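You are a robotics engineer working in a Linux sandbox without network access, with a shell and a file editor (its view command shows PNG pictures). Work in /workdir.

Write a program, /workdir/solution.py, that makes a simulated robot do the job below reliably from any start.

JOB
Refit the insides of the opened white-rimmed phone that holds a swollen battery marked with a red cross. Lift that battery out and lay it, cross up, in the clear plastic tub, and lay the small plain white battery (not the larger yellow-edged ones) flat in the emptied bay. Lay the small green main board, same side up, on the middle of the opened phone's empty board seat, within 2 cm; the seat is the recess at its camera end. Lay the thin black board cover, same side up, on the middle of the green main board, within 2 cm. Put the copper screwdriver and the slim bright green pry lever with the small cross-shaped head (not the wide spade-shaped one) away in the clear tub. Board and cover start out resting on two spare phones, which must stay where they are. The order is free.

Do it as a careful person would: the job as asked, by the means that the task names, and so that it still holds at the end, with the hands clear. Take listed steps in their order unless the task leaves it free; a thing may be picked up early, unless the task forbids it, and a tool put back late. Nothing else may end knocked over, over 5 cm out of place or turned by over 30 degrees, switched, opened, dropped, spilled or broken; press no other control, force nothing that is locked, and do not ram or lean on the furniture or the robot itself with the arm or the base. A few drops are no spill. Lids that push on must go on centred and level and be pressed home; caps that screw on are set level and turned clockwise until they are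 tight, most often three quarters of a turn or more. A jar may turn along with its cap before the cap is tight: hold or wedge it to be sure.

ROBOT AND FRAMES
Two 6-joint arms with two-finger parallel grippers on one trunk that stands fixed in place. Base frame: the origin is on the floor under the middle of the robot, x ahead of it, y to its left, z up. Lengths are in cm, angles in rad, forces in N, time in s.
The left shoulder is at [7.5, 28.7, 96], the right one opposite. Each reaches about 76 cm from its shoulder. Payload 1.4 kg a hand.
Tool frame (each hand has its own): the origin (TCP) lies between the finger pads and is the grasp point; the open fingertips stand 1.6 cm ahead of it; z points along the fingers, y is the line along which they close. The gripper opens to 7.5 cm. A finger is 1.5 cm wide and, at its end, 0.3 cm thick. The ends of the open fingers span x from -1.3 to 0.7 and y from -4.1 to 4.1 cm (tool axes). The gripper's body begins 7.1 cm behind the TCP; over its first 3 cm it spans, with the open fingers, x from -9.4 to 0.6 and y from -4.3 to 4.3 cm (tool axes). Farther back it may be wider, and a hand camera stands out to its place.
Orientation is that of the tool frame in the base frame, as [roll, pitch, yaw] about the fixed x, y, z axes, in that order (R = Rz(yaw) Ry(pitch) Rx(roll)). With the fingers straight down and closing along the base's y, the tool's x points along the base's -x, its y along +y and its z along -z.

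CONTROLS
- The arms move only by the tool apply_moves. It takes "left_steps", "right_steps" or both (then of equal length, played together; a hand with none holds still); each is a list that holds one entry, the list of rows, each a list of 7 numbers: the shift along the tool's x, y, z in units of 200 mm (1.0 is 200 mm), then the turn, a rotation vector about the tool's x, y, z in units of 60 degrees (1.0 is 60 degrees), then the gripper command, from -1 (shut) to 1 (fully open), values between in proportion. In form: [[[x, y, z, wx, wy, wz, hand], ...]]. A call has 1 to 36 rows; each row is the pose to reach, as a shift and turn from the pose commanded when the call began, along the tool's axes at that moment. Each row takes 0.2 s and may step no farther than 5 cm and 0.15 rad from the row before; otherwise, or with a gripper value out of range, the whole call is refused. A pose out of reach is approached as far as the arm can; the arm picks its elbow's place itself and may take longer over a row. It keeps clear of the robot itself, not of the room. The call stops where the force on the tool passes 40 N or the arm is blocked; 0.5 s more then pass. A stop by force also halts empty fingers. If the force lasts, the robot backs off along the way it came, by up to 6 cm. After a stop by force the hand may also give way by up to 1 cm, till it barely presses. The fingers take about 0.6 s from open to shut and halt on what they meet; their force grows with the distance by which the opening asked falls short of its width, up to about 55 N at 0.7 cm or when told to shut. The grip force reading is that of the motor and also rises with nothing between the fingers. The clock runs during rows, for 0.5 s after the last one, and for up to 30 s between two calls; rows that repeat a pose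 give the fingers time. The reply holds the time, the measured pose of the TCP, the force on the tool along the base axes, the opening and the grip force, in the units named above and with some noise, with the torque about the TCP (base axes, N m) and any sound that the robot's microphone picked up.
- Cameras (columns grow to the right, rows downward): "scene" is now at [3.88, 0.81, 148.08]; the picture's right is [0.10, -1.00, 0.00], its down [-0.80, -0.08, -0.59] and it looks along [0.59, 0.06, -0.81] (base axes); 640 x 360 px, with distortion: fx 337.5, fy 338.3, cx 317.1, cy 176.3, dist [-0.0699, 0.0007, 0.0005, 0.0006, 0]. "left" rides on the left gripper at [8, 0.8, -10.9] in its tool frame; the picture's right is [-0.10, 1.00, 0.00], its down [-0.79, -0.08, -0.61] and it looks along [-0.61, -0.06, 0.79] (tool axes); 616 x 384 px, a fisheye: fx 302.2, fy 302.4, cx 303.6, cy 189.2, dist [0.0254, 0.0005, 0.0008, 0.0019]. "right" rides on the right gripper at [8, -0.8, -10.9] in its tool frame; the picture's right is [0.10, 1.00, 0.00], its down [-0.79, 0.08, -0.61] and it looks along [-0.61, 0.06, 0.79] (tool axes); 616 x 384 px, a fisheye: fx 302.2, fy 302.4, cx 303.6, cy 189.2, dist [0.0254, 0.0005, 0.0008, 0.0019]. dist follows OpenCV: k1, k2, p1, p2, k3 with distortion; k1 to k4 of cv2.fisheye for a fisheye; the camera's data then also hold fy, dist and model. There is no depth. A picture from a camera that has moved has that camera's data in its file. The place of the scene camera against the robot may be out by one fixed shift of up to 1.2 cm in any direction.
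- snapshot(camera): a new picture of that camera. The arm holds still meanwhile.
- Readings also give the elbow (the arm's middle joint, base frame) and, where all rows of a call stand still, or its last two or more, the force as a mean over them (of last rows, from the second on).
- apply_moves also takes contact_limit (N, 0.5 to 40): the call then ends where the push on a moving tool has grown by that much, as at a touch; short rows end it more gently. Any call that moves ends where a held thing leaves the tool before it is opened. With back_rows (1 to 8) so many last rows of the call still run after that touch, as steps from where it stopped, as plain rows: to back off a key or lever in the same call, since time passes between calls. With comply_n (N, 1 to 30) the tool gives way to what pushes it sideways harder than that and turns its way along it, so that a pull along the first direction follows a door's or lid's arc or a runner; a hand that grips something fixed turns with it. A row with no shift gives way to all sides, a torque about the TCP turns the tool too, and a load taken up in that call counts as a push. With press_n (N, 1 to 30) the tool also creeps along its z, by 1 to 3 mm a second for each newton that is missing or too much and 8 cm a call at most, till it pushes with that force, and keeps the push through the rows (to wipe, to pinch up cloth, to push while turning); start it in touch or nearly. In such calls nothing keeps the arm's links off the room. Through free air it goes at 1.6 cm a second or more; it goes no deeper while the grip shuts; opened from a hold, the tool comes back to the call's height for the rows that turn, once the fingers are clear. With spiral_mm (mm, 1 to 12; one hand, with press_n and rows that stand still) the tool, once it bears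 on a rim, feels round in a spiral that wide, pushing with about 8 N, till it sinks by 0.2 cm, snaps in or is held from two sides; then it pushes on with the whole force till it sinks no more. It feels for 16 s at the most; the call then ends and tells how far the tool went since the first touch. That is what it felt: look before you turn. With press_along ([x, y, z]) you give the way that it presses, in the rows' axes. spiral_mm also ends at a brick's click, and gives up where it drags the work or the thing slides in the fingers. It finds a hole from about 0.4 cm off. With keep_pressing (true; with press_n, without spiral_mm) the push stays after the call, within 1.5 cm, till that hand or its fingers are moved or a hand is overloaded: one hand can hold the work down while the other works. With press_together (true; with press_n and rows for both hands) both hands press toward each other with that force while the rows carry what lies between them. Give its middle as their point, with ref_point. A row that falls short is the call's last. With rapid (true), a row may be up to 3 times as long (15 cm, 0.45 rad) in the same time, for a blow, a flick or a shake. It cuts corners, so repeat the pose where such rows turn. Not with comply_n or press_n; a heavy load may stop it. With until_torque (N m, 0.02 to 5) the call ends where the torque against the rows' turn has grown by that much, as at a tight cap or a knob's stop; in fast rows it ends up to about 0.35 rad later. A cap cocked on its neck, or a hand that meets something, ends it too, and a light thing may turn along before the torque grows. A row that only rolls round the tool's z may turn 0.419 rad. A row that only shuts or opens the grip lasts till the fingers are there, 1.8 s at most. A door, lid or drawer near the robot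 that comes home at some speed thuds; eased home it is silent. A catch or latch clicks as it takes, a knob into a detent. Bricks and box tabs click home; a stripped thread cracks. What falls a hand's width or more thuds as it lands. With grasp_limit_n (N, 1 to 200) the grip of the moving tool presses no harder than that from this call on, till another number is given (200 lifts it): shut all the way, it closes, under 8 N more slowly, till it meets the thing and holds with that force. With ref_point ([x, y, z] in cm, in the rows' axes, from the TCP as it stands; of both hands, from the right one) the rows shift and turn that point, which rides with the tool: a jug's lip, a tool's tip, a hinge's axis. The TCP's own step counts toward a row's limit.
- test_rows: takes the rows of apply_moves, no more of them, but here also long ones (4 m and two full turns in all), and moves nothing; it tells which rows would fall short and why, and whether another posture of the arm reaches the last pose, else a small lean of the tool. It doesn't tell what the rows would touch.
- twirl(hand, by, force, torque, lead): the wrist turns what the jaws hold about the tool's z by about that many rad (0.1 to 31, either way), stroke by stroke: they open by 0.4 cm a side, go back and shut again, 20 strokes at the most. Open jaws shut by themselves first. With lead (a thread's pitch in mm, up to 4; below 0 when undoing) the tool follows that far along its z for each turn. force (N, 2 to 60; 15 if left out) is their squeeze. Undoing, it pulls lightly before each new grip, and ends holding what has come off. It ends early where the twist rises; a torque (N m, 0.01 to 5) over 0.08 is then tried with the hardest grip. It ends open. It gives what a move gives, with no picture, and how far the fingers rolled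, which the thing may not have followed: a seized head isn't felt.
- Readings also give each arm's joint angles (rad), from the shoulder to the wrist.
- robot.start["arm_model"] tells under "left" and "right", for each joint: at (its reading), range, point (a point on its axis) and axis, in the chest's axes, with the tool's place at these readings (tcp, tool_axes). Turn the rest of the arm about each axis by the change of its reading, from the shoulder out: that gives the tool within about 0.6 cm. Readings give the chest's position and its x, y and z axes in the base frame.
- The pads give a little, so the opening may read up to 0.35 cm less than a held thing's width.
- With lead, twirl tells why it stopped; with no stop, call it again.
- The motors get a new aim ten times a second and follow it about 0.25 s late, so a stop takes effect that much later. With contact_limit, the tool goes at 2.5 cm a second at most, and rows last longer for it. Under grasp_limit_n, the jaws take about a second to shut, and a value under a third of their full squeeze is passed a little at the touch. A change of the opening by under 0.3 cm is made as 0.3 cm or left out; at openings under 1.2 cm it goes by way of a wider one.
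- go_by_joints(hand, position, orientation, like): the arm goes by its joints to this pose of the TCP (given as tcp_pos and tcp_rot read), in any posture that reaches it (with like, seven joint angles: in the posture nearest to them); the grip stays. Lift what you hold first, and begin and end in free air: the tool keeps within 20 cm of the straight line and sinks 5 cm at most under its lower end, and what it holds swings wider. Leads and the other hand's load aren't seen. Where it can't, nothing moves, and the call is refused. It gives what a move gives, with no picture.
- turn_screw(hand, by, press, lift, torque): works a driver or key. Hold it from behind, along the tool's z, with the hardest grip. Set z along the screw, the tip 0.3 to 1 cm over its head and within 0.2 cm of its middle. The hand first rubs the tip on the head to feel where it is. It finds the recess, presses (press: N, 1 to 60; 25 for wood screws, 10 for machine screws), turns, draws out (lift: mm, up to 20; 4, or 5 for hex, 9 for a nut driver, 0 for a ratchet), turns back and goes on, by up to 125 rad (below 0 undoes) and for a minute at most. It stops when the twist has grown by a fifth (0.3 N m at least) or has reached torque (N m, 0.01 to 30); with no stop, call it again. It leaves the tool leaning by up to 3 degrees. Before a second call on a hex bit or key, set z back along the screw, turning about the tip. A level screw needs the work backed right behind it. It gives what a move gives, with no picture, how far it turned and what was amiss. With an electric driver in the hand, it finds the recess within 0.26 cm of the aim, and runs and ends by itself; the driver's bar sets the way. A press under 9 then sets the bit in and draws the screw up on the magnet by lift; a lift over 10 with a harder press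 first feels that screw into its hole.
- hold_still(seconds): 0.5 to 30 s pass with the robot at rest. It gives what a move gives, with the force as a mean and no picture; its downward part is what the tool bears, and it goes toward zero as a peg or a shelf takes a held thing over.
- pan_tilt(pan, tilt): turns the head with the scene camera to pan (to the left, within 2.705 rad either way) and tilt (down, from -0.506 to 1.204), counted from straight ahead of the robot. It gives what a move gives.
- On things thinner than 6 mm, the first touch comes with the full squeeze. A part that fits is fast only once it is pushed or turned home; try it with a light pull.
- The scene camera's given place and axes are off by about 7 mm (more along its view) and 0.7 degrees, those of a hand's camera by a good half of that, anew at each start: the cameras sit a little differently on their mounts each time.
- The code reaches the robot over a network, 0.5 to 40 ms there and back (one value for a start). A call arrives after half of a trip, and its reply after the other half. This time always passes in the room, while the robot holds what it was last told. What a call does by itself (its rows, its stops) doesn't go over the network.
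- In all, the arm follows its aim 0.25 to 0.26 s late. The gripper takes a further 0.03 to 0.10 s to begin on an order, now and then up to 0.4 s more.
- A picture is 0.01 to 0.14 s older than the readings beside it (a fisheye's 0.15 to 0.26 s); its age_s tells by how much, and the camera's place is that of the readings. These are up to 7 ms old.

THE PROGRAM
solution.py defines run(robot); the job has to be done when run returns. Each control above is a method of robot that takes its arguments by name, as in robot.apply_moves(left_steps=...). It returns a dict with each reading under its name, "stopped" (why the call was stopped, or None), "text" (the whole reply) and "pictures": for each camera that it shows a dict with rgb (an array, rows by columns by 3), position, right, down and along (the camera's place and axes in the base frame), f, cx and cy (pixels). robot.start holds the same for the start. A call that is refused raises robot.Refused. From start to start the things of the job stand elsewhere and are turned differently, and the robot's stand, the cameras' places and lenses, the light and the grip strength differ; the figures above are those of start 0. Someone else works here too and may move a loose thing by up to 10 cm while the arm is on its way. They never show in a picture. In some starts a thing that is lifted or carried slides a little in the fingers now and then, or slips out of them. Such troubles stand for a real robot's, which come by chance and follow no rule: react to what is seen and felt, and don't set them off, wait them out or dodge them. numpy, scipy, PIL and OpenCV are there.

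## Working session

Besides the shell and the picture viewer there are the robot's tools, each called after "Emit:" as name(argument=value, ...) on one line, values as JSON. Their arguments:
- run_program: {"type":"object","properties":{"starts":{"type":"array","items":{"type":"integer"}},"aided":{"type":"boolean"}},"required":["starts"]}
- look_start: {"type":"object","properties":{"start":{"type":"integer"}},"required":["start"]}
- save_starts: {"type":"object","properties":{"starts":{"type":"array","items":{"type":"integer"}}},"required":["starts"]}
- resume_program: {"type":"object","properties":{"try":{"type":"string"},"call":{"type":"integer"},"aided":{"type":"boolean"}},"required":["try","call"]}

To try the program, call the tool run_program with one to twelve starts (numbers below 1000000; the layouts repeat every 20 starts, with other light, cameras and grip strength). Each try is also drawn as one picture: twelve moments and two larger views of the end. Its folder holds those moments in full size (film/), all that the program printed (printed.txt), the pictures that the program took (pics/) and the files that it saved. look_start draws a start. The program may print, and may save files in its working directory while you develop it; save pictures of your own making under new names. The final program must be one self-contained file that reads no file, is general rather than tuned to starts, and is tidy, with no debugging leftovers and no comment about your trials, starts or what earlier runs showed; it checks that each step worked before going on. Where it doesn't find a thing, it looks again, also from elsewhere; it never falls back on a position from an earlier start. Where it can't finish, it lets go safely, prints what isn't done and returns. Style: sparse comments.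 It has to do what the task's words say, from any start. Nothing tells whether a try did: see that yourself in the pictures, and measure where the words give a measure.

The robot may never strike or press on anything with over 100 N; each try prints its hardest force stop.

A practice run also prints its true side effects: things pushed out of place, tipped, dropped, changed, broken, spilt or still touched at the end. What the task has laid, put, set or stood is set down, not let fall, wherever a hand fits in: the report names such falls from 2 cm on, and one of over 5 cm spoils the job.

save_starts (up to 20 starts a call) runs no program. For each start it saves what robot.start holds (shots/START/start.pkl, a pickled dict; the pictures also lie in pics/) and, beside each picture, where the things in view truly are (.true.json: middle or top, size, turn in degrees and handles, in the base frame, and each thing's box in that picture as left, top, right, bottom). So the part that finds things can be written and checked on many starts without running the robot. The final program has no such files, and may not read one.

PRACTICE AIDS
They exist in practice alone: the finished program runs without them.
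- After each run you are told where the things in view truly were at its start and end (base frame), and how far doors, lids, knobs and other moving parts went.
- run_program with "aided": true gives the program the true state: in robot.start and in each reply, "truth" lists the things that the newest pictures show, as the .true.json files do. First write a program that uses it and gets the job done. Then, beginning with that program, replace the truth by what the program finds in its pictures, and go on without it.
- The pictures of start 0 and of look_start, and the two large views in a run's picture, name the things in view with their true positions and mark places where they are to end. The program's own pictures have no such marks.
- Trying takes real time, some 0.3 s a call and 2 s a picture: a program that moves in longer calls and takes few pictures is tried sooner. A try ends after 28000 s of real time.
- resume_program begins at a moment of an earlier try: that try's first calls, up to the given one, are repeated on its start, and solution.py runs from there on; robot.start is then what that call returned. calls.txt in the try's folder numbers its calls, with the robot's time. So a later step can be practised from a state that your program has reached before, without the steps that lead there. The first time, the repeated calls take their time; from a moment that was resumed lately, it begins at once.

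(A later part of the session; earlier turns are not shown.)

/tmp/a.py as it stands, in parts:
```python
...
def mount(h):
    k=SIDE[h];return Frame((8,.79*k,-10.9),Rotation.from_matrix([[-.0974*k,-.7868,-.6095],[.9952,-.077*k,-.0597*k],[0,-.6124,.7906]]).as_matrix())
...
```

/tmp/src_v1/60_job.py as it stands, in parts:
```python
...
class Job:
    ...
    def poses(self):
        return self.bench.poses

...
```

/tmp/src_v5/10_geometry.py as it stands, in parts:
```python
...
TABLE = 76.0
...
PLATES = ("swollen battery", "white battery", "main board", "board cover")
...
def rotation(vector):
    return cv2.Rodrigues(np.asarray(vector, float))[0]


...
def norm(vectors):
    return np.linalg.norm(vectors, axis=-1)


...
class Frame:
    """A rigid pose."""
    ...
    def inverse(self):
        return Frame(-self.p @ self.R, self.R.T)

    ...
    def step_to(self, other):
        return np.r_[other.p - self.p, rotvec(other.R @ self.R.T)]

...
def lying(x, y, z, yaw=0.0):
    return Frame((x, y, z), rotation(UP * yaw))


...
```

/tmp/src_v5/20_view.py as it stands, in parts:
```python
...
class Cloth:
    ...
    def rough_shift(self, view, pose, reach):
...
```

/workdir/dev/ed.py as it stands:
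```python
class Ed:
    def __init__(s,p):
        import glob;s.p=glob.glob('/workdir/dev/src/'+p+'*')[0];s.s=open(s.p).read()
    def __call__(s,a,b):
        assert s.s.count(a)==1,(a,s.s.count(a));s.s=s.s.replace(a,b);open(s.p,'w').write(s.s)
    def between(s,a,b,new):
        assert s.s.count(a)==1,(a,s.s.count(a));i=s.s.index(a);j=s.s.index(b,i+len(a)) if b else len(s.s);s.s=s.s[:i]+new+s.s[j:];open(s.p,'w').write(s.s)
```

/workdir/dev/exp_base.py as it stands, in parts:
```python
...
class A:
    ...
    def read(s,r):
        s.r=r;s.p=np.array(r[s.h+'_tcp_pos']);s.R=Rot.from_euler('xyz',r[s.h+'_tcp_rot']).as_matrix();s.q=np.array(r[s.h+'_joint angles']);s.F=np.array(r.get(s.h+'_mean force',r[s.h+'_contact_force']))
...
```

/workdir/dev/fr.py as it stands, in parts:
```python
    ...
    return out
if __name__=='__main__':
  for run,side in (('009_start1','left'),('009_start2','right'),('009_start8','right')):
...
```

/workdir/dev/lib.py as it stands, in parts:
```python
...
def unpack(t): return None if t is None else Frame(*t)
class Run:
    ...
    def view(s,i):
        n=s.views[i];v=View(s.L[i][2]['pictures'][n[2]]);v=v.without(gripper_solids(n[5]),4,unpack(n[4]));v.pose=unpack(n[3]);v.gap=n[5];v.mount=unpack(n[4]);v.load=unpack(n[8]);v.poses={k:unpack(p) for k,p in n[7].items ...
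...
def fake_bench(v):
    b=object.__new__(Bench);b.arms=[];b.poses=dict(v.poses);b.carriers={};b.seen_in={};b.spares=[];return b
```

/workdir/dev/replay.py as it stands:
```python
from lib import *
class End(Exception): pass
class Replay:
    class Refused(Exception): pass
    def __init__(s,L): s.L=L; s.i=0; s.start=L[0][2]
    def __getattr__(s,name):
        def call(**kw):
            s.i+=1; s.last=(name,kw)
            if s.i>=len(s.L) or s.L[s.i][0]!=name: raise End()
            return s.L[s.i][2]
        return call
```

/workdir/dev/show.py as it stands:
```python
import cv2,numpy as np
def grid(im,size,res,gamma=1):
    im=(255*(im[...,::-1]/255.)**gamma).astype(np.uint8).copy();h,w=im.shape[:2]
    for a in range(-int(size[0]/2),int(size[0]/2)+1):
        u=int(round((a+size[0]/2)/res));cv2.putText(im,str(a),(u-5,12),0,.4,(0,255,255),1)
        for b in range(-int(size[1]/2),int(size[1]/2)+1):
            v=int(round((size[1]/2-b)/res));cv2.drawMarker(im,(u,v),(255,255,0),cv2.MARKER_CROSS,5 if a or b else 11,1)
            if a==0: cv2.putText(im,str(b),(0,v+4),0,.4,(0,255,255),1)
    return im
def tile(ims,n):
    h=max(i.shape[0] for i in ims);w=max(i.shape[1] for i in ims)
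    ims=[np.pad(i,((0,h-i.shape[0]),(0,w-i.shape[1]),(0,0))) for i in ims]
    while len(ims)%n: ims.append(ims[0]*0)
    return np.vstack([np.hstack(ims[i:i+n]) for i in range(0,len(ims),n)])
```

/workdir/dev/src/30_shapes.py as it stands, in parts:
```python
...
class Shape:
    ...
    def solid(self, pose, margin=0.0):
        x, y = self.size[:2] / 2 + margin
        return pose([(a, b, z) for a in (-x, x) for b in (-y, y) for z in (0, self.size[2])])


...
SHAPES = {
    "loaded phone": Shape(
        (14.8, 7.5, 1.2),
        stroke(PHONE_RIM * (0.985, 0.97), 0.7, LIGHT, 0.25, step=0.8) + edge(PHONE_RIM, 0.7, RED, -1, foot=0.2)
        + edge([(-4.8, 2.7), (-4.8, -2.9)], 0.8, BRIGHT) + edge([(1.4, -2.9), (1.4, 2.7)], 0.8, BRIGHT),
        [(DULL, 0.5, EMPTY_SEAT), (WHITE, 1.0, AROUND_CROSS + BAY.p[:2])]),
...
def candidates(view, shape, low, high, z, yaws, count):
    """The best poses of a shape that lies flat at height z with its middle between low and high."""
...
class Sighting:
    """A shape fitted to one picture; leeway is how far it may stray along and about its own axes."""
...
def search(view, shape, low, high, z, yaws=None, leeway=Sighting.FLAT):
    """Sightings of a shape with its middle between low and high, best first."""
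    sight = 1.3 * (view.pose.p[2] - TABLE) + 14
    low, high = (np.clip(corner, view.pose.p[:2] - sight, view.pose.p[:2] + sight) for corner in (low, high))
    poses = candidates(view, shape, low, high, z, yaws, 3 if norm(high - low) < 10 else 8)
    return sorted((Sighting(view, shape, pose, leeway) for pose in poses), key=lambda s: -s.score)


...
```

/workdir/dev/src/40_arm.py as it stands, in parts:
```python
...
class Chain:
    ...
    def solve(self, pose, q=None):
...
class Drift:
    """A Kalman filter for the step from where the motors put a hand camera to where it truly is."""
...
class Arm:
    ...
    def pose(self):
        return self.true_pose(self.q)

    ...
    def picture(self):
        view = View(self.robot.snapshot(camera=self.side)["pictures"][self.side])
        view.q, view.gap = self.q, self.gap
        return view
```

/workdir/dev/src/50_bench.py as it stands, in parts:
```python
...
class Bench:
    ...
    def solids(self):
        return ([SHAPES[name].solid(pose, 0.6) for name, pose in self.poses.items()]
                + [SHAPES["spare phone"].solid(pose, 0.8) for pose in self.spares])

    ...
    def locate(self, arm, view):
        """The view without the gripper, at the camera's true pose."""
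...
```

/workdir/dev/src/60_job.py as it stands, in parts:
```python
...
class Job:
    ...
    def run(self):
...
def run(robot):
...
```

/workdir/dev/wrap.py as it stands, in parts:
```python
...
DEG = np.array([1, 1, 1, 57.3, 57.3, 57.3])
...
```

View /tmp/a.png

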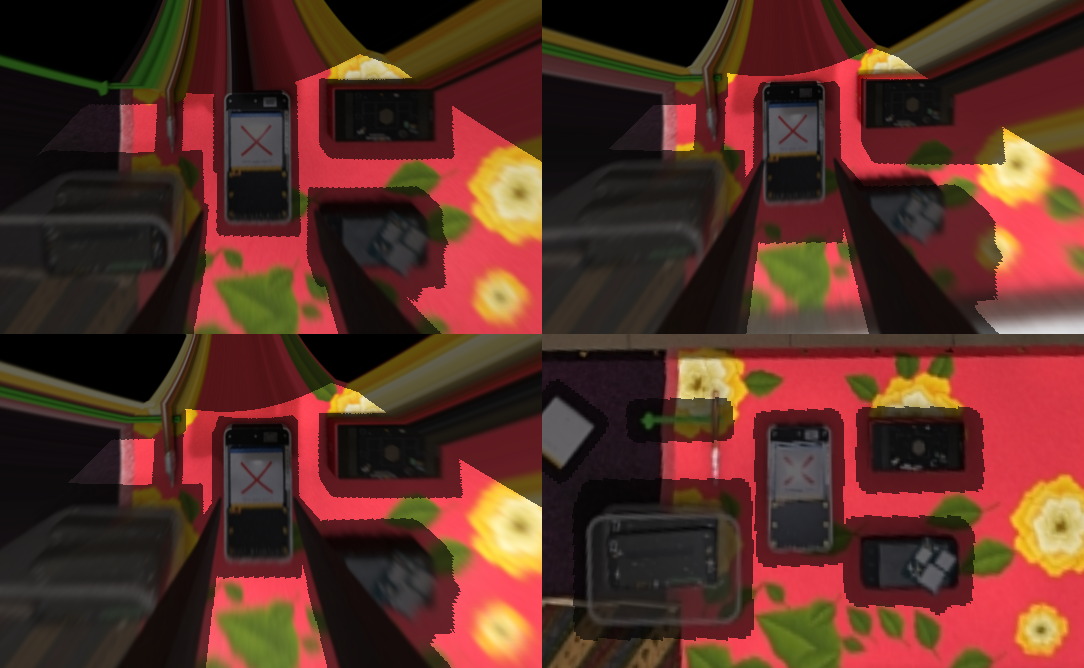

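```bash
cd /workdir/dev; cat > fl.py <<'E'
from replay import *
from multiprocessing import Pool
def work(d):
    if 'r 0.0 [' not in open(d+'/out.txt').read().replace(' l 0.0 [',' r 0.0 ['):return ''
    R=Run(d.split('/')[-1]);rb=Replay(R.L[:5]);job=Job(rb);o=''
    try: job.run()
    except End: pass
    b=job.bench;c=b.cloth
    for i,n in R.views.items():
        if n[11]>0:continue
        v=R.view(i);guess=unpack(n[9]);c.view.pose=unpack(n[10]);b.poses.update(v.poses);o+=f'{R.name} {i} {n[2][0]} q{n[6]} {(v.pose@v.mount.inverse()).p}'
        for k in (.3,1,3):
            c.locate(v,b.solids(),guess,np.diag((k*Drift.WANDER)**2));o+=f'\n    {v.alike:.2f} {guess.step_to(v.pose)*DEG}'
        o+='\n'
    return o
with Pool(2) as P:print(''.join(P.map(work,sorted(glob.glob('/workdir/runs/01[458]_*')),1)).replace('\n    ',' | '))
E
python fl.py | sed 's/\[0. 0. 0. 0. 0. 0.\]//g' | cut -c1-260
```

```text
014_start44 80 r q[ 0.66  0.76  1.62  0.79  1.58 -0.95] [ 39.22 -10.2   77.68] | 0.00  | 0.00  | 0.00 
014_start46 79 r q[0.28 0.64 1.77 0.75 1.55 1.84] [ 43.07 -14.76  78.99] | 0.86 [ 0.02 -0.01 -0.   -0.01 -0.02 -0.  ] | 0.00  | 0.85 [ 0.05 -0.03 -0.06 -0.07  0.02 -0.12]
014_start46 336 l q[0.64 1.05 1.11 0.4  2.01 0.53] [56.24 -0.61 78.45] | 0.00  | 0.00  | 0.00 
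014_start46 338 l q[0.64 1.03 1.15 0.37 2.01 0.52] [55.97 -0.51 78.44] | 0.00  | 0.00  | 0.00 
014_start48 70 r q[0.31 0.38 2.02 0.73 1.58 1.92] [ 38.18 -16.14  82.51] | 0.85 [-0.01 -0.03  0.02 -0.04 -0.    0.01] | 0.00  | 0.00 
014_start49 22 r q[0.85 1.15 0.78 0.94 1.94 0.75] [43.79  9.38 79.5 ] | 0.00  | 0.86 [ 0.04  0.16  0.33  0.48 -0.62  0.02] | 0.98 [ 0.    0.14  0.31  0.71 -0.76 -0.17]
014_start49 316 r q[0.42 1.29 0.45 1.26 1.56 0.41] [52.04 -7.18 80.32] | 0.00  | 0.00  | 0.00 
014_start50 121 r q[-0.12  0.42  2.21  0.49  1.52  1.57] [ 38.58 -27.39  77.5 ] | 0.00  | 0.00  | 0.00 
014_start54 63 r q[ 0.18  1.05  1.02  1.1   1.64 -1.39] [ 54.74 -26.17  79.49] | 0.00  | 0.00  | 0.85 [-0.11 -0.28  0.03  0.02 -0.26 -0.43]
014_start54 65 r q[ 0.21  1.07  0.99  1.13  1.7  -1.36] [ 54.67 -25.82  79.57] | 0.00  | 0.00  | 0.00 
014_start54 70 r q[ 0.21  1.03  0.91  1.27  1.7  -1.36] [ 54.35 -25.94  83.59] | 0.00  | 0.00  | 0.00 
014_start54 83 r q[0.02 0.59 1.86 0.71 1.54 1.58] [ 43.31 -24.13  79.07] | 0.00  | 0.00  | 0.00 
014_start54 160 r q[0.45 0.77 1.62 0.12 1.83 0.37] [54.71 -9.54 79.29] | 0.00  | 0.00  | 0.99 [0.05 0.12 0.05 0.04 0.02 0.01]
014_start54 162 r q[0.45 0.79 1.63 0.1  1.83 0.37] [54.71 -9.47 78.59] | 0.00  | 0.00  | 0.00 
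015_start42 83 r q[ 0.2   0.73  1.53  0.86  1.57 -1.53] [ 47.84 -25.29  80.66] | 0.00  | 0.00  | 0.00 
015_start51 190 r q[0.29 1.2  0.53 1.3  1.58 0.28] [ 55.49 -13.87  82.78] | 0.00  | 0.00  | 0.96 [-1.4  -0.27 -0.97 -0.94  4.24 -0.4 ]
015_start57 71 r q[ 0.36  1.14  0.64  1.36  1.55 -1.2 ] [ 54.61 -16.39  83.4 ] | 0.00  | 0.00  | 0.00 
015_start57 89 r q[ 0.38  0.92  1.35  0.32  1.83 -1.25] [ 61.91 -17.26  80.93] | 0.00  | 0.00  | 0.00 
015_start57 101 r q[ 0.37  0.95  1.36  0.28  1.83 -1.24] [ 62.03 -17.32  79.58] | 0.00  | 0.00  | 0.00 
015_start57 112 r q[ 0.38  0.95  1.37  0.28  1.83 -1.25] [ 61.96 -17.3   79.49] | 0.00  | 0.00  | 0.00 
018_start60 77 r q[0.2  0.96 1.14 0.81 1.8  1.8 ] [ 61.06 -17.73  80.4 ] | 0.00  | 0.00  | 0.00 
018_start60 80 r q[0.2  0.98 1.15 0.77 1.8  1.8 ] [ 61.27 -17.5   79.47] | 0.00  | 0.00  | 0.00 
018_start63 98 r q[ 0.37  1.08  0.77  1.26  1.57 -1.17] [ 53.08 -15.16  83.28] | 0.86 [-0.01 -0.05 -0.04 -0.09  0.03  0.01] | 0.00  | 0.00 
018_start63 113 r q[0.14 1.15 0.7  1.06 1.45 1.75] [ 61.07 -14.47  82.37] | 0.00  | 0.00  | 0.00 
018_start63 115 r q[0.14 1.18 0.71 1.02 1.45 1.76] [ 61.39 -14.8   80.81] | 0.00  | 0.00  | 0.00 
018_start63 121 r q[0.14 1.2  0.72 0.99 1.45 1.75] [ 61.61 -14.77  79.69] | 0.00  | 0.00  | 0.00 
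018_start63 126 r q[0.14 1.15 0.62 1.13 1.44 1.75] [ 61.43 -14.82  84.54] | 0.00  | 0.00  | 0.00 
018_start64 80 r q[ 0.66  0.73  1.61  0.85  1.58 -0.95] [ 37.72 -10.19  78.92] | 0.00  | 0.00  | 0.00 
018_start69 23 r q[0.84 1.18 0.7  0.97 1.93 0.75] [45.8  10.59 79.41] | 0.00  | 0.00  | 0.00 
018_start69 25 r q[0.85 1.05 0.95 0.85 1.93 0.76] [44.39  9.71 79.59] | 0.00  | 0.00  | 0.98 [ 0.34  0.37  0.44  0.97 -0.98  0.05]
018_start69 89 r q[0.53 1.26 0.45 1.02 1.53 0.52] [56.16  3.02 83.62] | 0.00  | 0.00  | 0.98 [ 1.15  0.25  1.63  2.57 -4.26  0.5 ]
018_start69 172 l q[ 0.76  1.2   0.53  1.07  1.56 -0.85] [52.1  -4.55 82.94] | 0.00  | 0.00  | 0.91 [-0.45  0.55 -0.25  1.44  0.56 -0.01]
018_start69 183 l q[ 0.78  1.16  0.77  0.82  1.65 -0.86] [52.82 -4.64 79.59] | 0.00  | 0.00  | 0.00 
```

```bash
cd /workdir/dev; python - <<'E'
from lib import *
A=[]
for d in sorted(glob.glob('/workdir/runs/01[34578]_*')):
    N=[n for n in pickle.load(open(d+'/notes.pkl','rb')) if n[0]=='view'][12:];last={}
    for n in N:
        if n[11]>.9 and n[2] in last:
            s=unpack(n[9]).step_to(unpack(n[3]));A.append((min(n[6][2],last[n[2]][2]),norm(n[6]-last[n[2]]),norm(s[:3]),norm(s[3:])*57.3,n[6][3]))
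        last[n[2]]=n[6]
A=np.array(A)
for dl,dh in ((0,.1),(.1,.4),(.4,9)):
  for lo,hi in ((0,.55),(.55,.65),(.65,.8),(.8,1),(1,1.4),(1.4,3)):
    m=(A[:,0]>lo)&(A[:,0]<=hi)&(A[:,1]>dl)&(A[:,1]<=dh)
    if m.any():print(dl,dh,lo,hi,m.sum(),np.percentile(A[m,2],(50,90,100)),np.percentile(A[m,3],(50,90,100)))
E
```

```text
0 0.1 0 0.55 3 [0.09 0.18 0.21] [0.07 0.24 0.28]
0 0.1 0.55 0.65 16 [0.09 0.22 0.47] [0.11 0.38 0.43]
0 0.1 0.65 0.8 181 [0.08 0.18 0.29] [0.12 0.23 0.4 ]
0 0.1 0.8 1 441 [0.09 0.21 0.41] [0.13 0.25 0.45]
0 0.1 1 1.4 295 [0.1  0.21 0.36] [0.12 0.23 0.42]
0 0.1 1.4 3 415 [0.1  0.19 0.3 ] [0.12 0.24 0.55]
0.1 0.4 0 0.55 18 [0.28 0.59 1.15] [0.2  0.62 1.32]
0.1 0.4 0.55 0.65 42 [0.13 0.3  0.73] [0.2  0.38 1.11]
0.1 0.4 0.65 0.8 149 [0.12 0.23 0.57] [0.19 0.35 1.2 ]
0.1 0.4 0.8 1 203 [0.11 0.2  0.43] [0.18 0.3  0.6 ]
0.1 0.4 1 1.4 129 [0.11 0.19 0.48] [0.16 0.29 0.7 ]
0.1 0.4 1.4 3 222 [0.1  0.17 0.25] [0.17 0.31 0.54]
0.4 9 0 0.55 37 [0.19 0.39 0.52] [0.35 0.48 0.59]
0.4 9 0.55 0.65 88 [0.21 0.39 1.16] [0.34 0.62 2.05]
0.4 9 0.65 0.8 146 [0.22 0.36 0.83] [0.38 0.69 1.95]
0.4 9 0.8 1 148 [0.21 0.4  0.7 ] [0.35 0.62 0.76]
0.4 9 1 1.4 149 [0.13 0.31 0.59] [0.27 0.56 0.76]
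0.4 9 1.4 3 115 [0.14 0.31 0.51] [0.33 0.63 1.21]
```

```bash
cd /workdir/dev; grep -n 'view.doubt\|\.certainty' src/*; PYTHONPATH=. python - <<'E'
from ed import Ed
e=Ed('10')
e('''from contextlib import suppress
''','''from contextlib import suppress
from copy import copy
''')
e=Ed('20')
e('''        view = object.__new__(View)
        view.__dict__.update(self.__dict__, clear=self.clear.copy())
''','''        view = copy(self)
        view.clear = self.clear.copy()
''')
e('''    """Finds the true pose of a hand camera by matching the table's pattern with the scene picture."""

''','''    """Finds the true pose of a hand camera by matching the table's pattern with the scene picture."""

    # Doubt that is added where a picture does not fit near the expected pose.
    JOLT = np.diag([1, 1, 1, 0.04, 0.04, 0.04]) ** 2

''')
e('''        prior = np.linalg.inv(doubt)
        view.pose, view.certainty, view.alike = guess, np.zeros((6, 6)), 0.0
        for reach in (0, 6.0):
            pose = self.rough_shift(view, guess, reach) if reach else guess
''','''        view.pose, view.certainty, view.jolt, view.alike = guess, np.zeros((6, 6)), 0.0, 0.0
        for reach, jolt, enough in ((0, 0.0, 0.85), (0, self.JOLT, 0.92), (6.0, self.JOLT, 0.92)):
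            prior = np.linalg.inv(doubt + jolt)
            pose = self.rough_shift(view, guess, reach) if reach else guess
''')
e('''            if alike > max(view.alike, 0.85):
                view.pose, view.certainty, view.alike = pose, H[:6, :6], alike
            if view.alike > 0.95:
                break
        view.doubt = np.linalg.inv(view.certainty + prior)
''','''            if alike > max(view.alike + 0.02, enough):
                view.pose, view.certainty, view.jolt, view.alike = pose, H[:6, :6], jolt, alike
            if view.alike > 0.95:
                break
''')
e=Ed('40')
e('''        surprise = camera.step_to(view.pose) - H @ self.state
''','''        surprise = camera.step_to(view.pose) - H @ self.state
        self.doubt[12:, 12:] += view.jolt
''')
e=Ed('30')
e('''                self.certainty = (J.T * weight) @ J
                step = np.linalg.solve(self.certainty + prior, (J.T * weight) @ offset + prior @ self.pose.step_to(pose))
''','''                pull = (J.T * weight) @ offset + prior @ self.pose.step_to(pose)
                step = np.linalg.solve((J.T * weight) @ J + prior, pull)
''')
e.between('def search(view','FINGER_OUTLINE =','''def search(view, shape, low, high, z, yaws=None, leeway=Sighting.FLAT, frame=Frame()):
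    """Sightings of a shape that lies flat in this frame with its middle between low and high, best first."""
    local = copy(view)
    local.pose = frame.inverse() @ view.pose
    eye, sight = local.pose.p[:2], 1.3 * (view.pose.p[2] - TABLE) + 14
    low, high = (np.clip(corner, eye - sight, eye + sight) for corner in (low, high))
    poses = candidates(local, shape, low, high, z, yaws, 3 if norm(high - low) < 20 else 8)
    return sorted((Sighting(view, shape, frame @ pose, leeway) for pose in poses), key=lambda s: -s.score)


''')
E
cat > pr.py <<'E'
from lib import *
def propped(self, view, name):
    shape, tub, found = SHAPES[name], SHAPES["tub"].size, []
    for side, tilt in product(range(4), np.arange(-0.6, 1.3, 0.15)):
        out, half = tub[side % 2] / 2 - 0.2, tub[1 - side % 2] / 2
        rim = self.poses["tub"] @ lying(0, 0, 0, side * np.pi / 2) @ Frame((out, 0, tub[2]), rotation((0, tilt, 0)))
        if rim.inverse()(view.pose.p)[2] > 3:
            found += search(view, shape, (-4, -half), (4, half), 0, None, Sighting.LOOSE if name in PLATES else Sighting.FLAT, rim)
    return sorted(found,key=lambda s:-s.score)
if __name__=='__main__':
  for a in sys.argv[2:]:
    r,i=a.split(':');R=Run(r.replace('_','_start'));v=R.view(int(i));b=fake_bench(v);t=time.time();f=propped(b,v,sys.argv[1]);print(a,time.time()-t)
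    for s in f[:4]:print('   ',round(s.score,2),round(s.seen,2),s.pose.p,np.degrees([s.pose.yaw,s.pose.tilt]),s.shape.solid(s.pose)[:,2].min())
E
python pr.py 'swollen battery' 018_66:40 018_66:45 018_66:49 018_69:52 018_69:57
```

```text
src/20_view.py:147:        view.pose, view.certainty, view.alike = guess, np.zeros((6, 6)), 0.0
src/20_view.py:159:                view.pose, view.certainty, view.alike = pose, H[:6, :6], alike
src/20_view.py:162:        view.doubt = np.linalg.inv(view.certainty + prior)
src/30_shapes.py:295:                self.certainty = (J.T * weight) @ J
src/30_shapes.py:296:                step = np.linalg.solve(self.certainty + prior, (J.T * weight) @ offset + prior @ self.pose.step_to(pose))
src/40_arm.py:85:        self.doubt = np.linalg.inv(np.linalg.inv(self.doubt) + H.T @ view.certainty @ H)
018_66:40 7.535011291503906
    0.73 1.0 [52.91 -7.34 79.89] [1.49 1.59] 79.79879688311311
    0.73 1.0 [52.91 -7.34 79.88] [1.33 1.25] 79.80591845291666
    0.72 1.0 [52.91 -7.34 79.88] [1.27 1.22] 79.81320370188654
    0.72 1.0 [52.9  -7.34 79.89] [1.4  1.34] 79.81401480610117
018_66:45 7.212856769561768
    0.72 1.0 [52.93 -7.33 79.85] [1.23 1.17] 79.79082344896479
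    0.71 1.0 [52.93 -7.33 79.85] [1.29 1.45] 79.769732153867
    0.71 1.0 [52.94 -7.32 79.84] [1.46 1.8 ] 79.73202345914858
    0.7 1.0 [52.93 -7.33 79.86] [1.2  1.08] 79.80199541516843
018_66:49 7.047450065612793
    0.71 0.7 [52.89 -7.42 79.9 ] [0.14 1.23] 79.80312213771805
    0.68 0.7 [52.88 -7.48 79.94] [0.03 1.75] 79.81525647871786
    0.68 0.7 [52.9  -7.42 79.89] [0.06 1.38] 79.78552415741198
    0.67 0.7 [52.91 -7.31 79.85] [1.29 2.88] 79.6335887918941
018_69:52 7.5081071853637695
    0.69 1.0 [50.2   5.11 78.01] [ 2.2  47.95] 75.81225501546953
    0.56 1.0 [49.67  5.2  77.46] [-178.21   47.28] 75.23705295369322
    0.45 1.0 [49.14  5.23 78.93] [92.21 43.4 ] 76.54566532853194
    0.45 1.0 [49.48  5.23 77.85] [-176.94   42.96] 75.68221433320673
018_69:57 6.923011302947998
    0.42 0.44 [49.59  5.4  78.68] [ 1.55 44.2 ] 76.43195312468617
    0.41 0.43 [49.81  5.33 78.37] [-2.32 50.27] 76.13719022701505
    0.41 0.43 [49.51  5.42 78.84] [-1.4  48.69] 76.5482522457237
    0.39 0.5 [49.61  5.37 77.96] [94.82 42.25] 75.7522726786756
```

```bash
cd /workdir/dev; ls; wc -l src/*.py; cat build.sh; cat src/10_geometry.py src/20_view.py
```

```text
b1.py
b2.py
b3.py
b4.py
b5.py
ba0.py
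ba1.py
build.sh
cam0.py
e1.py
ed.py
ev.py
evshow.py
exp1.py
exp2.py
exp3.py
exp4.py
exp5.py
exp_base.py
f43.py
f69.py
fing.pkl
fing.py
fl.py
fr.py
fr2.py
fr3.py
fr4.py
kin.py
lag.py
lib.py
mv.py
o0
o1
pics.py
pl.py
pr.py
replay.py
s1.py
sc.py
show.py
src
ss.py
t.py
t2.py
t3.py
t4.py
tab.py
tb.py
tr.py
v8.pkl
wb.py
wrap.py
  128 src/10_geometry.py
  189 src/20_view.py
  380 src/30_shapes.py
  265 src/40_arm.py
  193 src/50_bench.py
  425 src/60_job.py
 1580 total
cd /workdir/dev
if [ "$1" = final ]; then cat src/*.py | grep -v '^ *trace\(_[a-z]*\)\?(' > ../solution.py; else cat src/*.py $2 wrap.py > ../solution.py; fi
python -c "compile(open('/workdir/solution.py').read(),'s','exec')"; wc ../solution.py
"""Refit an opened phone: swap its battery, lay in board and cover, stow two tools.

Lengths are in cm, angles in rad, forces in N.
"""
from collections import Counter, namedtuple
from contextlib import suppress
from copy import copy
from dataclasses import dataclass, replace
from functools import partial
from itertools import product

import cv2
import numpy as np
from scipy.spatial.transform import Rotation

TABLE = 76.0
UP = np.array([0.0, 0.0, 1.0])
SIDE = {"left": 1, "right": -1}
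TOOLS = ("screwdriver", "pry lever")
PLATES = ("swollen battery", "white battery", "main board", "board cover")
FULL_GAP = 7.5
# Midway between the two fingertip corners that face the hand camera (tool frame).
TIP = np.array([0.6, 0.0, 1.6])
# Tolerances of a hand's pose, in the order of miss().
FINE = np.array([0.07, 0.07, 0.15, 0.012, 0.02, 0.01])
CENTRED = np.array([0.3, 0.1, 0.3, 0.007, 0.02, 0.025])
ROUGH = np.array([0.3, 0.3, 0.4, 0.02, 0.03, 0.04])


class Failed(Exception):
    """A step did not work."""


class Unreachable(Failed):
    def __init__(self, name):
        super().__init__(f"no hand can take the {name} to its place")


class Lost(Failed):
    def __init__(self, name):
        super().__init__(f"the {name} is not where it was")
        self.thing = name


# ---------------------------------------------------------------- geometry

def rotation(vector):
    return cv2.Rodrigues(np.asarray(vector, float))[0]


def rotvec(matrix):
    return Rotation.from_matrix(matrix).as_rotvec()


def wrap(angle, period=2 * np.pi):
    return (angle + period / 2) % period - period / 2


def norm(vectors):
    return np.linalg.norm(vectors, axis=-1)


def squared(axes):
    """The rotation matrix nearest to these three axes."""
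    u, _, v = np.linalg.svd(np.array(axes, float).T)
    return u @ v


class Frame:
    """A rigid pose."""

    def __init__(self, p=(0, 0, 0), R=None):
        self.p = np.array(p, float)
        self.R = np.eye(3) if R is None else R

    def __matmul__(self, other):
        return Frame(self(other.p), self.R @ other.R)

    def __call__(self, points):
        return np.asarray(points, float) @ self.R.T + self.p

    def inverse(self):
        return Frame(-self.p @ self.R, self.R.T)

    def shifted(self, shift):
        return Frame(self.p + shift, self.R)

    def nudged(self, step):
        return Frame(self.p + step[:3], rotation(step[3:]) @ self.R)

    def step_to(self, other):
        return np.r_[other.p - self.p, rotvec(other.R @ self.R.T)]

    @property
    def yaw(self):
        return np.arctan2(self.R[1, 0] - self.R[0, 1], self.R[0, 0] + self.R[1, 1])

    @property
    def tilt(self):
        return np.arccos(np.clip(self.R[2, 2], -1, 1))


def lying(x, y, z, yaw=0.0):
    return Frame((x, y, z), rotation(UP * yaw))


def pointing(p, yaw, lean):
    """The hand with its fingers down, leaning away from its camera."""
    return Frame(p, rotation(UP * yaw) @ rotation((0, -lean, 0)) @ np.diag([-1.0, 1.0, -1.0]))


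def depth_inside(points, pose, size, radius=0.7):
    """How far points lie inside the rounded outline of a thing, seen from above."""
    beyond = abs(pose.inverse()(points)[..., :2]) - size[:2] / 2 + radius
    return radius - norm(np.maximum(beyond, 0)) - np.minimum(beyond.max(-1), 0)


def tip_height(hand):
    return hand([TIP, TIP * (-1, 1, 1)])[:, 2].min()


def miss(hand, goal):
    """The fingertips' step to their goal, along and about the heading, the closing line and the vertical."""
    across = goal.R[:, 1] * (1, 1, 0)
    step = [goal(TIP) - hand(TIP), hand.step_to(goal)[3:]]
    return (step @ squared([np.cross(across, UP), across, UP])).ravel()


# ---------------------------------------------------------------- pictures

def blur(image, sigma):
    return cv2.GaussianBlur(image, (0, 0), sigma)


def sample(image, pixels, how=cv2.INTER_LINEAR):
    if pixels.ndim == 2:
        return sample(image, pixels[None], how)[0]
    return cv2.remap(image, pixels.astype(np.float32), None, how, borderMode=cv2.BORDER_REPLICATE)


class View:
    """A picture with its lens, the pose of its camera and the pixels that nothing hides."""

    def __init__(self, picture):
        self.rgb = np.asarray(picture["rgb"], np.float32)
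        self.given = self.pose = Frame(picture["position"], squared([picture[k] for k in ("right", "down", "along")]))
        self.focal = np.array([picture["f"], picture.get("fy", picture["f"])])
        self.centre = np.array([picture["cx"], picture["cy"]])
        self.dist = np.asarray(picture.get("dist", np.zeros(5)), float)
        self.fisheye = picture.get("model") == "fisheye"
        rows, cols = self.rgb.shape[:2]
        self.clear = np.zeros((rows, cols), np.uint8)
        self.clear[3:-3, 3:-3] = 1
        if self.fisheye:
            v, u = np.mgrid[:rows, :cols]
            self.clear[np.hypot(u - cols / 2, v - rows / 2) > 0.545 * cols] = 0

    def project(self, points, pose=None):
        pose = pose or self.pose
        x, y, z = np.moveaxis((points - pose.p) @ pose.R, -1, 0)
        z, k = np.maximum(z, 1e-3), self.dist
        if self.fisheye:
            r = np.hypot(x, y) + 1e-9
            t = np.arctan2(r, z)
            s = t * t
            gain = t * (1 + s * (k[0] + s * (k[1] + s * (k[2] + s * k[3])))) / r
            x, y = x * gain, y * gain
        else:
            x, y = x / z, y / z
            s = np.minimum(x * x + y * y, 3.0)
            gain = 1 + s * (k[0] + s * (k[1] + s * k[4]))
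            x, y = (x * gain + 2 * k[2] * x * y + k[3] * (s + 2 * x * x),
                    y * gain + 2 * k[3] * x * y + k[2] * (s + 2 * y * y))
        return np.stack([x, y], -1) * self.focal + self.centre

    def shows(self, pixels):
        return sample(self.clear, pixels, cv2.INTER_NEAREST) > 0

    def outline(self, points, pose=None):
        pixels = np.clip(self.project(points, pose), -2000, 2000)
        return cv2.convexHull(np.round(pixels).astype(np.int32))

    def without(self, solids, margin, pose=None):
        """The same view with what lies behind these convex solids counted as hidden."""
        view = copy(self)
        view.clear = self.clear.copy()
        for points in solids:
            outline = self.outline(points, pose)
            cv2.fillConvexPoly(view.clear, outline, 0)
            cv2.polylines(view.clear, [outline], True, 0, 2 * margin + 1)
        return view


def plane_grid(low, high, cell, z):
    x, y = np.meshgrid(np.arange(low[0], high[0], cell), np.arange(low[1], high[1], cell), indexing="ij")
    return np.stack([x, y, np.full_like(x, z)], -1)


def ground_shift(points, camera, slope):
    """How a small camera motion moves what it sees on the table, measured along slope."""
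    ray = points - camera.p
    pull = np.c_[slope, -(slope * ray[:, :2]).sum(1) / ray[:, 2]]
    return np.c_[pull, np.cross(ray, pull)]


class Cloth:
    """Finds the true pose of a hand camera by matching the table's pattern with the scene picture."""

    # Doubt that is added where a picture does not fit near the expected pose.
    JOLT = np.diag([1, 1, 1, 0.04, 0.04, 0.04]) ** 2

    def __init__(self, view, middle):
        self.view, self.middle = view, middle
        self.low, self.high = middle[:2] + (-12.5, -50), middle[:2] + (21, 52)

    @staticmethod
    def colours(view, pose, grid, cell):
        pixels = view.project(grid, pose)
        spread = 0.35 * cell * view.focal[0] / (pose.p[2] - TABLE) / 1.6
        return sample(blur(view.rgb, max(spread, 0.3)), pixels), view.shows(pixels)

    @staticmethod
    def pattern(rgb, mask, soft):
        """Band-passed hue, which shadows hardly change."""
        weight = mask.astype(np.float32)[..., None]

        def smooth(image, sigma):
            return blur(image * weight, sigma) / (blur(weight, sigma)[..., None] + 1e-4)

        r, g, b = cv2.split(smooth(rgb, soft))
        total = r + g + b + 40
        hue = cv2.merge([(r - g) / total, (g - b) / total, 30 / total])
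        return hue - smooth(hue, 4.0)

    def window(self, pose, cell):
        reach = min(2.3 * (pose.p[2] - TABLE) + 6, 45)
        low, high = np.maximum(self.low, pose.p[:2] - reach), np.minimum(self.high, pose.p[:2] + reach)
        grid = plane_grid(low, np.maximum(high, low + 10), cell, TABLE)
        return grid, norm(grid[..., :2] - pose.p[:2]) < reach

    def rough_shift(self, view, pose, reach):
        cell = 0.4
        grid, near = self.window(pose, cell)
        patterns = []
        for source, camera in ((view, pose), (self.view, self.view.pose)):
            rgb, mask = self.colours(source, camera, grid, cell)
            patterns.append(np.tanh(self.pattern(rgb, mask & near, 1.2) * 10) * (mask & near)[..., None])
        n = int(reach / cell)
        score = cv2.matchTemplate(np.pad(patterns[1], ((n, n), (n, n), (0, 0))), patterns[0], cv2.TM_CCORR)
        return pose.shifted(np.r_[(np.array(np.unravel_index(score.argmax(), score.shape)) - n) * cell, 0])

    def equations(self, view, pose, cell):
        """Normal equations in the steps of the hand and scene cameras, and how alike the two pictures are."""
        grid, near = self.window(pose, cell)
        seen, mask = self.colours(view, pose, grid, cell)
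        known, known_mask = self.colours(self.view, self.view.pose, grid, cell)
        mask &= known_mask & near
        seen, known = self.pattern(seen, mask, np.hypot(1.1, 0.17 / cell)), self.pattern(known, mask, 1.1)
        inner = cv2.erode(mask.astype(np.uint8), np.ones((3, 3))) > 0
        power = [blur((a * b).sum(-1) * inner, 4.0) + 1e-6 for a, b in ((seen, seen), (known, known), (seen, known))]
        alike = power[2] / np.sqrt(power[0] * power[1])
        seen = seen * np.clip(np.sqrt(power[1] / power[0]), 0.6, 1.6)[..., None]
        slope = np.stack(np.gradient((seen + known) / (2 * cell), axis=(0, 1)), -1)
        i, j, c = np.nonzero(inner[..., None] & (norm(slope) * cell > 0.012))
        if len(i) < 30:
            return np.zeros((12, 12)), np.zeros(12), 0.0
        error, slope, points = (seen - known)[i, j, c], slope[i, j, c], grid[i, j]
        noise = max(1.5 * np.median(abs(error)), 0.008)
        footprint = norm(points - pose.p) ** 2 / (pose.p[2] - TABLE) / view.focal[0]
        weight = np.clip(alike[i, j], 0.1, 1) ** 2 / (1 + (error / (2.5 * noise)) ** 2)
        weight /= 25 * noise ** 2 * (1 + (footprint / 0.3) ** 2)
        J = np.c_[ground_shift(points, pose, slope), -ground_shift(points, self.view.pose, slope)]
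        return (J.T * weight) @ J, (J.T * weight) @ error, float(np.median(alike[i, j]))

    def locate(self, view, solids, guess, doubt):
        """Sets the view's pose and what is known of it, starting from a guess with covariance doubt."""
        view.pose, view.certainty, view.jolt, view.alike = guess, np.zeros((6, 6)), 0.0, 0.0
        for reach, jolt, enough in ((0, 0.0, 0.85), (0, self.JOLT, 0.92), (6.0, self.JOLT, 0.92)):
            prior = np.linalg.inv(doubt + jolt)
            pose = self.rough_shift(view, guess, reach) if reach else guess
            for cell, rounds in ((0.6, 6), (0.33, 5), (0.18, 4)):
                bare = view.without(solids, 3, pose)
                for _ in range(rounds):
                    H, b, alike = self.equations(bare, pose, cell)
                    step = np.linalg.solve(H[:6, :6] + prior, b[:6] + prior @ pose.step_to(guess))
                    pose = pose.nudged(step)
                    if norm(step[:3]) < 0.08 * cell:
                        break
            if alike > max(view.alike + 0.02, enough):
                view.pose, view.certainty, view.jolt, view.alike = pose, H[:6, :6], jolt, alike
            if view.alike > 0.95:
                break

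    def level(self, views, solids):
        """Corrects the tilt of the scene camera so that all pictures agree on a flat table."""
        middle = Frame(np.r_[(self.low + self.high) / 2, TABLE])
        for _ in range(3):
            scene = self.view.pose
            swing = np.array([np.r_[np.cross(axis, scene.p - middle.p), axis] for axis in np.eye(3)[:2]]).T
            A, parts = np.eye(2) / 0.01 ** 2, []
            rhs = A @ scene.step_to(self.view.given)[3:5]
            for view in views:
                H, b, _ = self.equations(view.without(solids, 3), view.pose, 0.18)
                own, link = np.linalg.inv(H[:6, :6] + np.diag([1, 1, 1, 400, 400, 400])), H[:6, 6:] @ swing
                A += swing.T @ H[6:, 6:] @ swing - link.T @ own @ link
                rhs += swing.T @ b[6:] - link.T @ own @ b[:6]
                parts.append((own @ b[:6], own @ link))
            tilt = np.linalg.solve(A, rhs)
            self.view.pose = scene.nudged(swing @ tilt)
            for view, (free, tied) in zip(views, parts):
                view.pose = view.pose.nudged(free - tied @ tilt)

    def rescale(self, factor, centre):
        scene = self.view.pose
        self.view.pose = Frame(centre + factor * (scene.p - centre), scene.R)
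```

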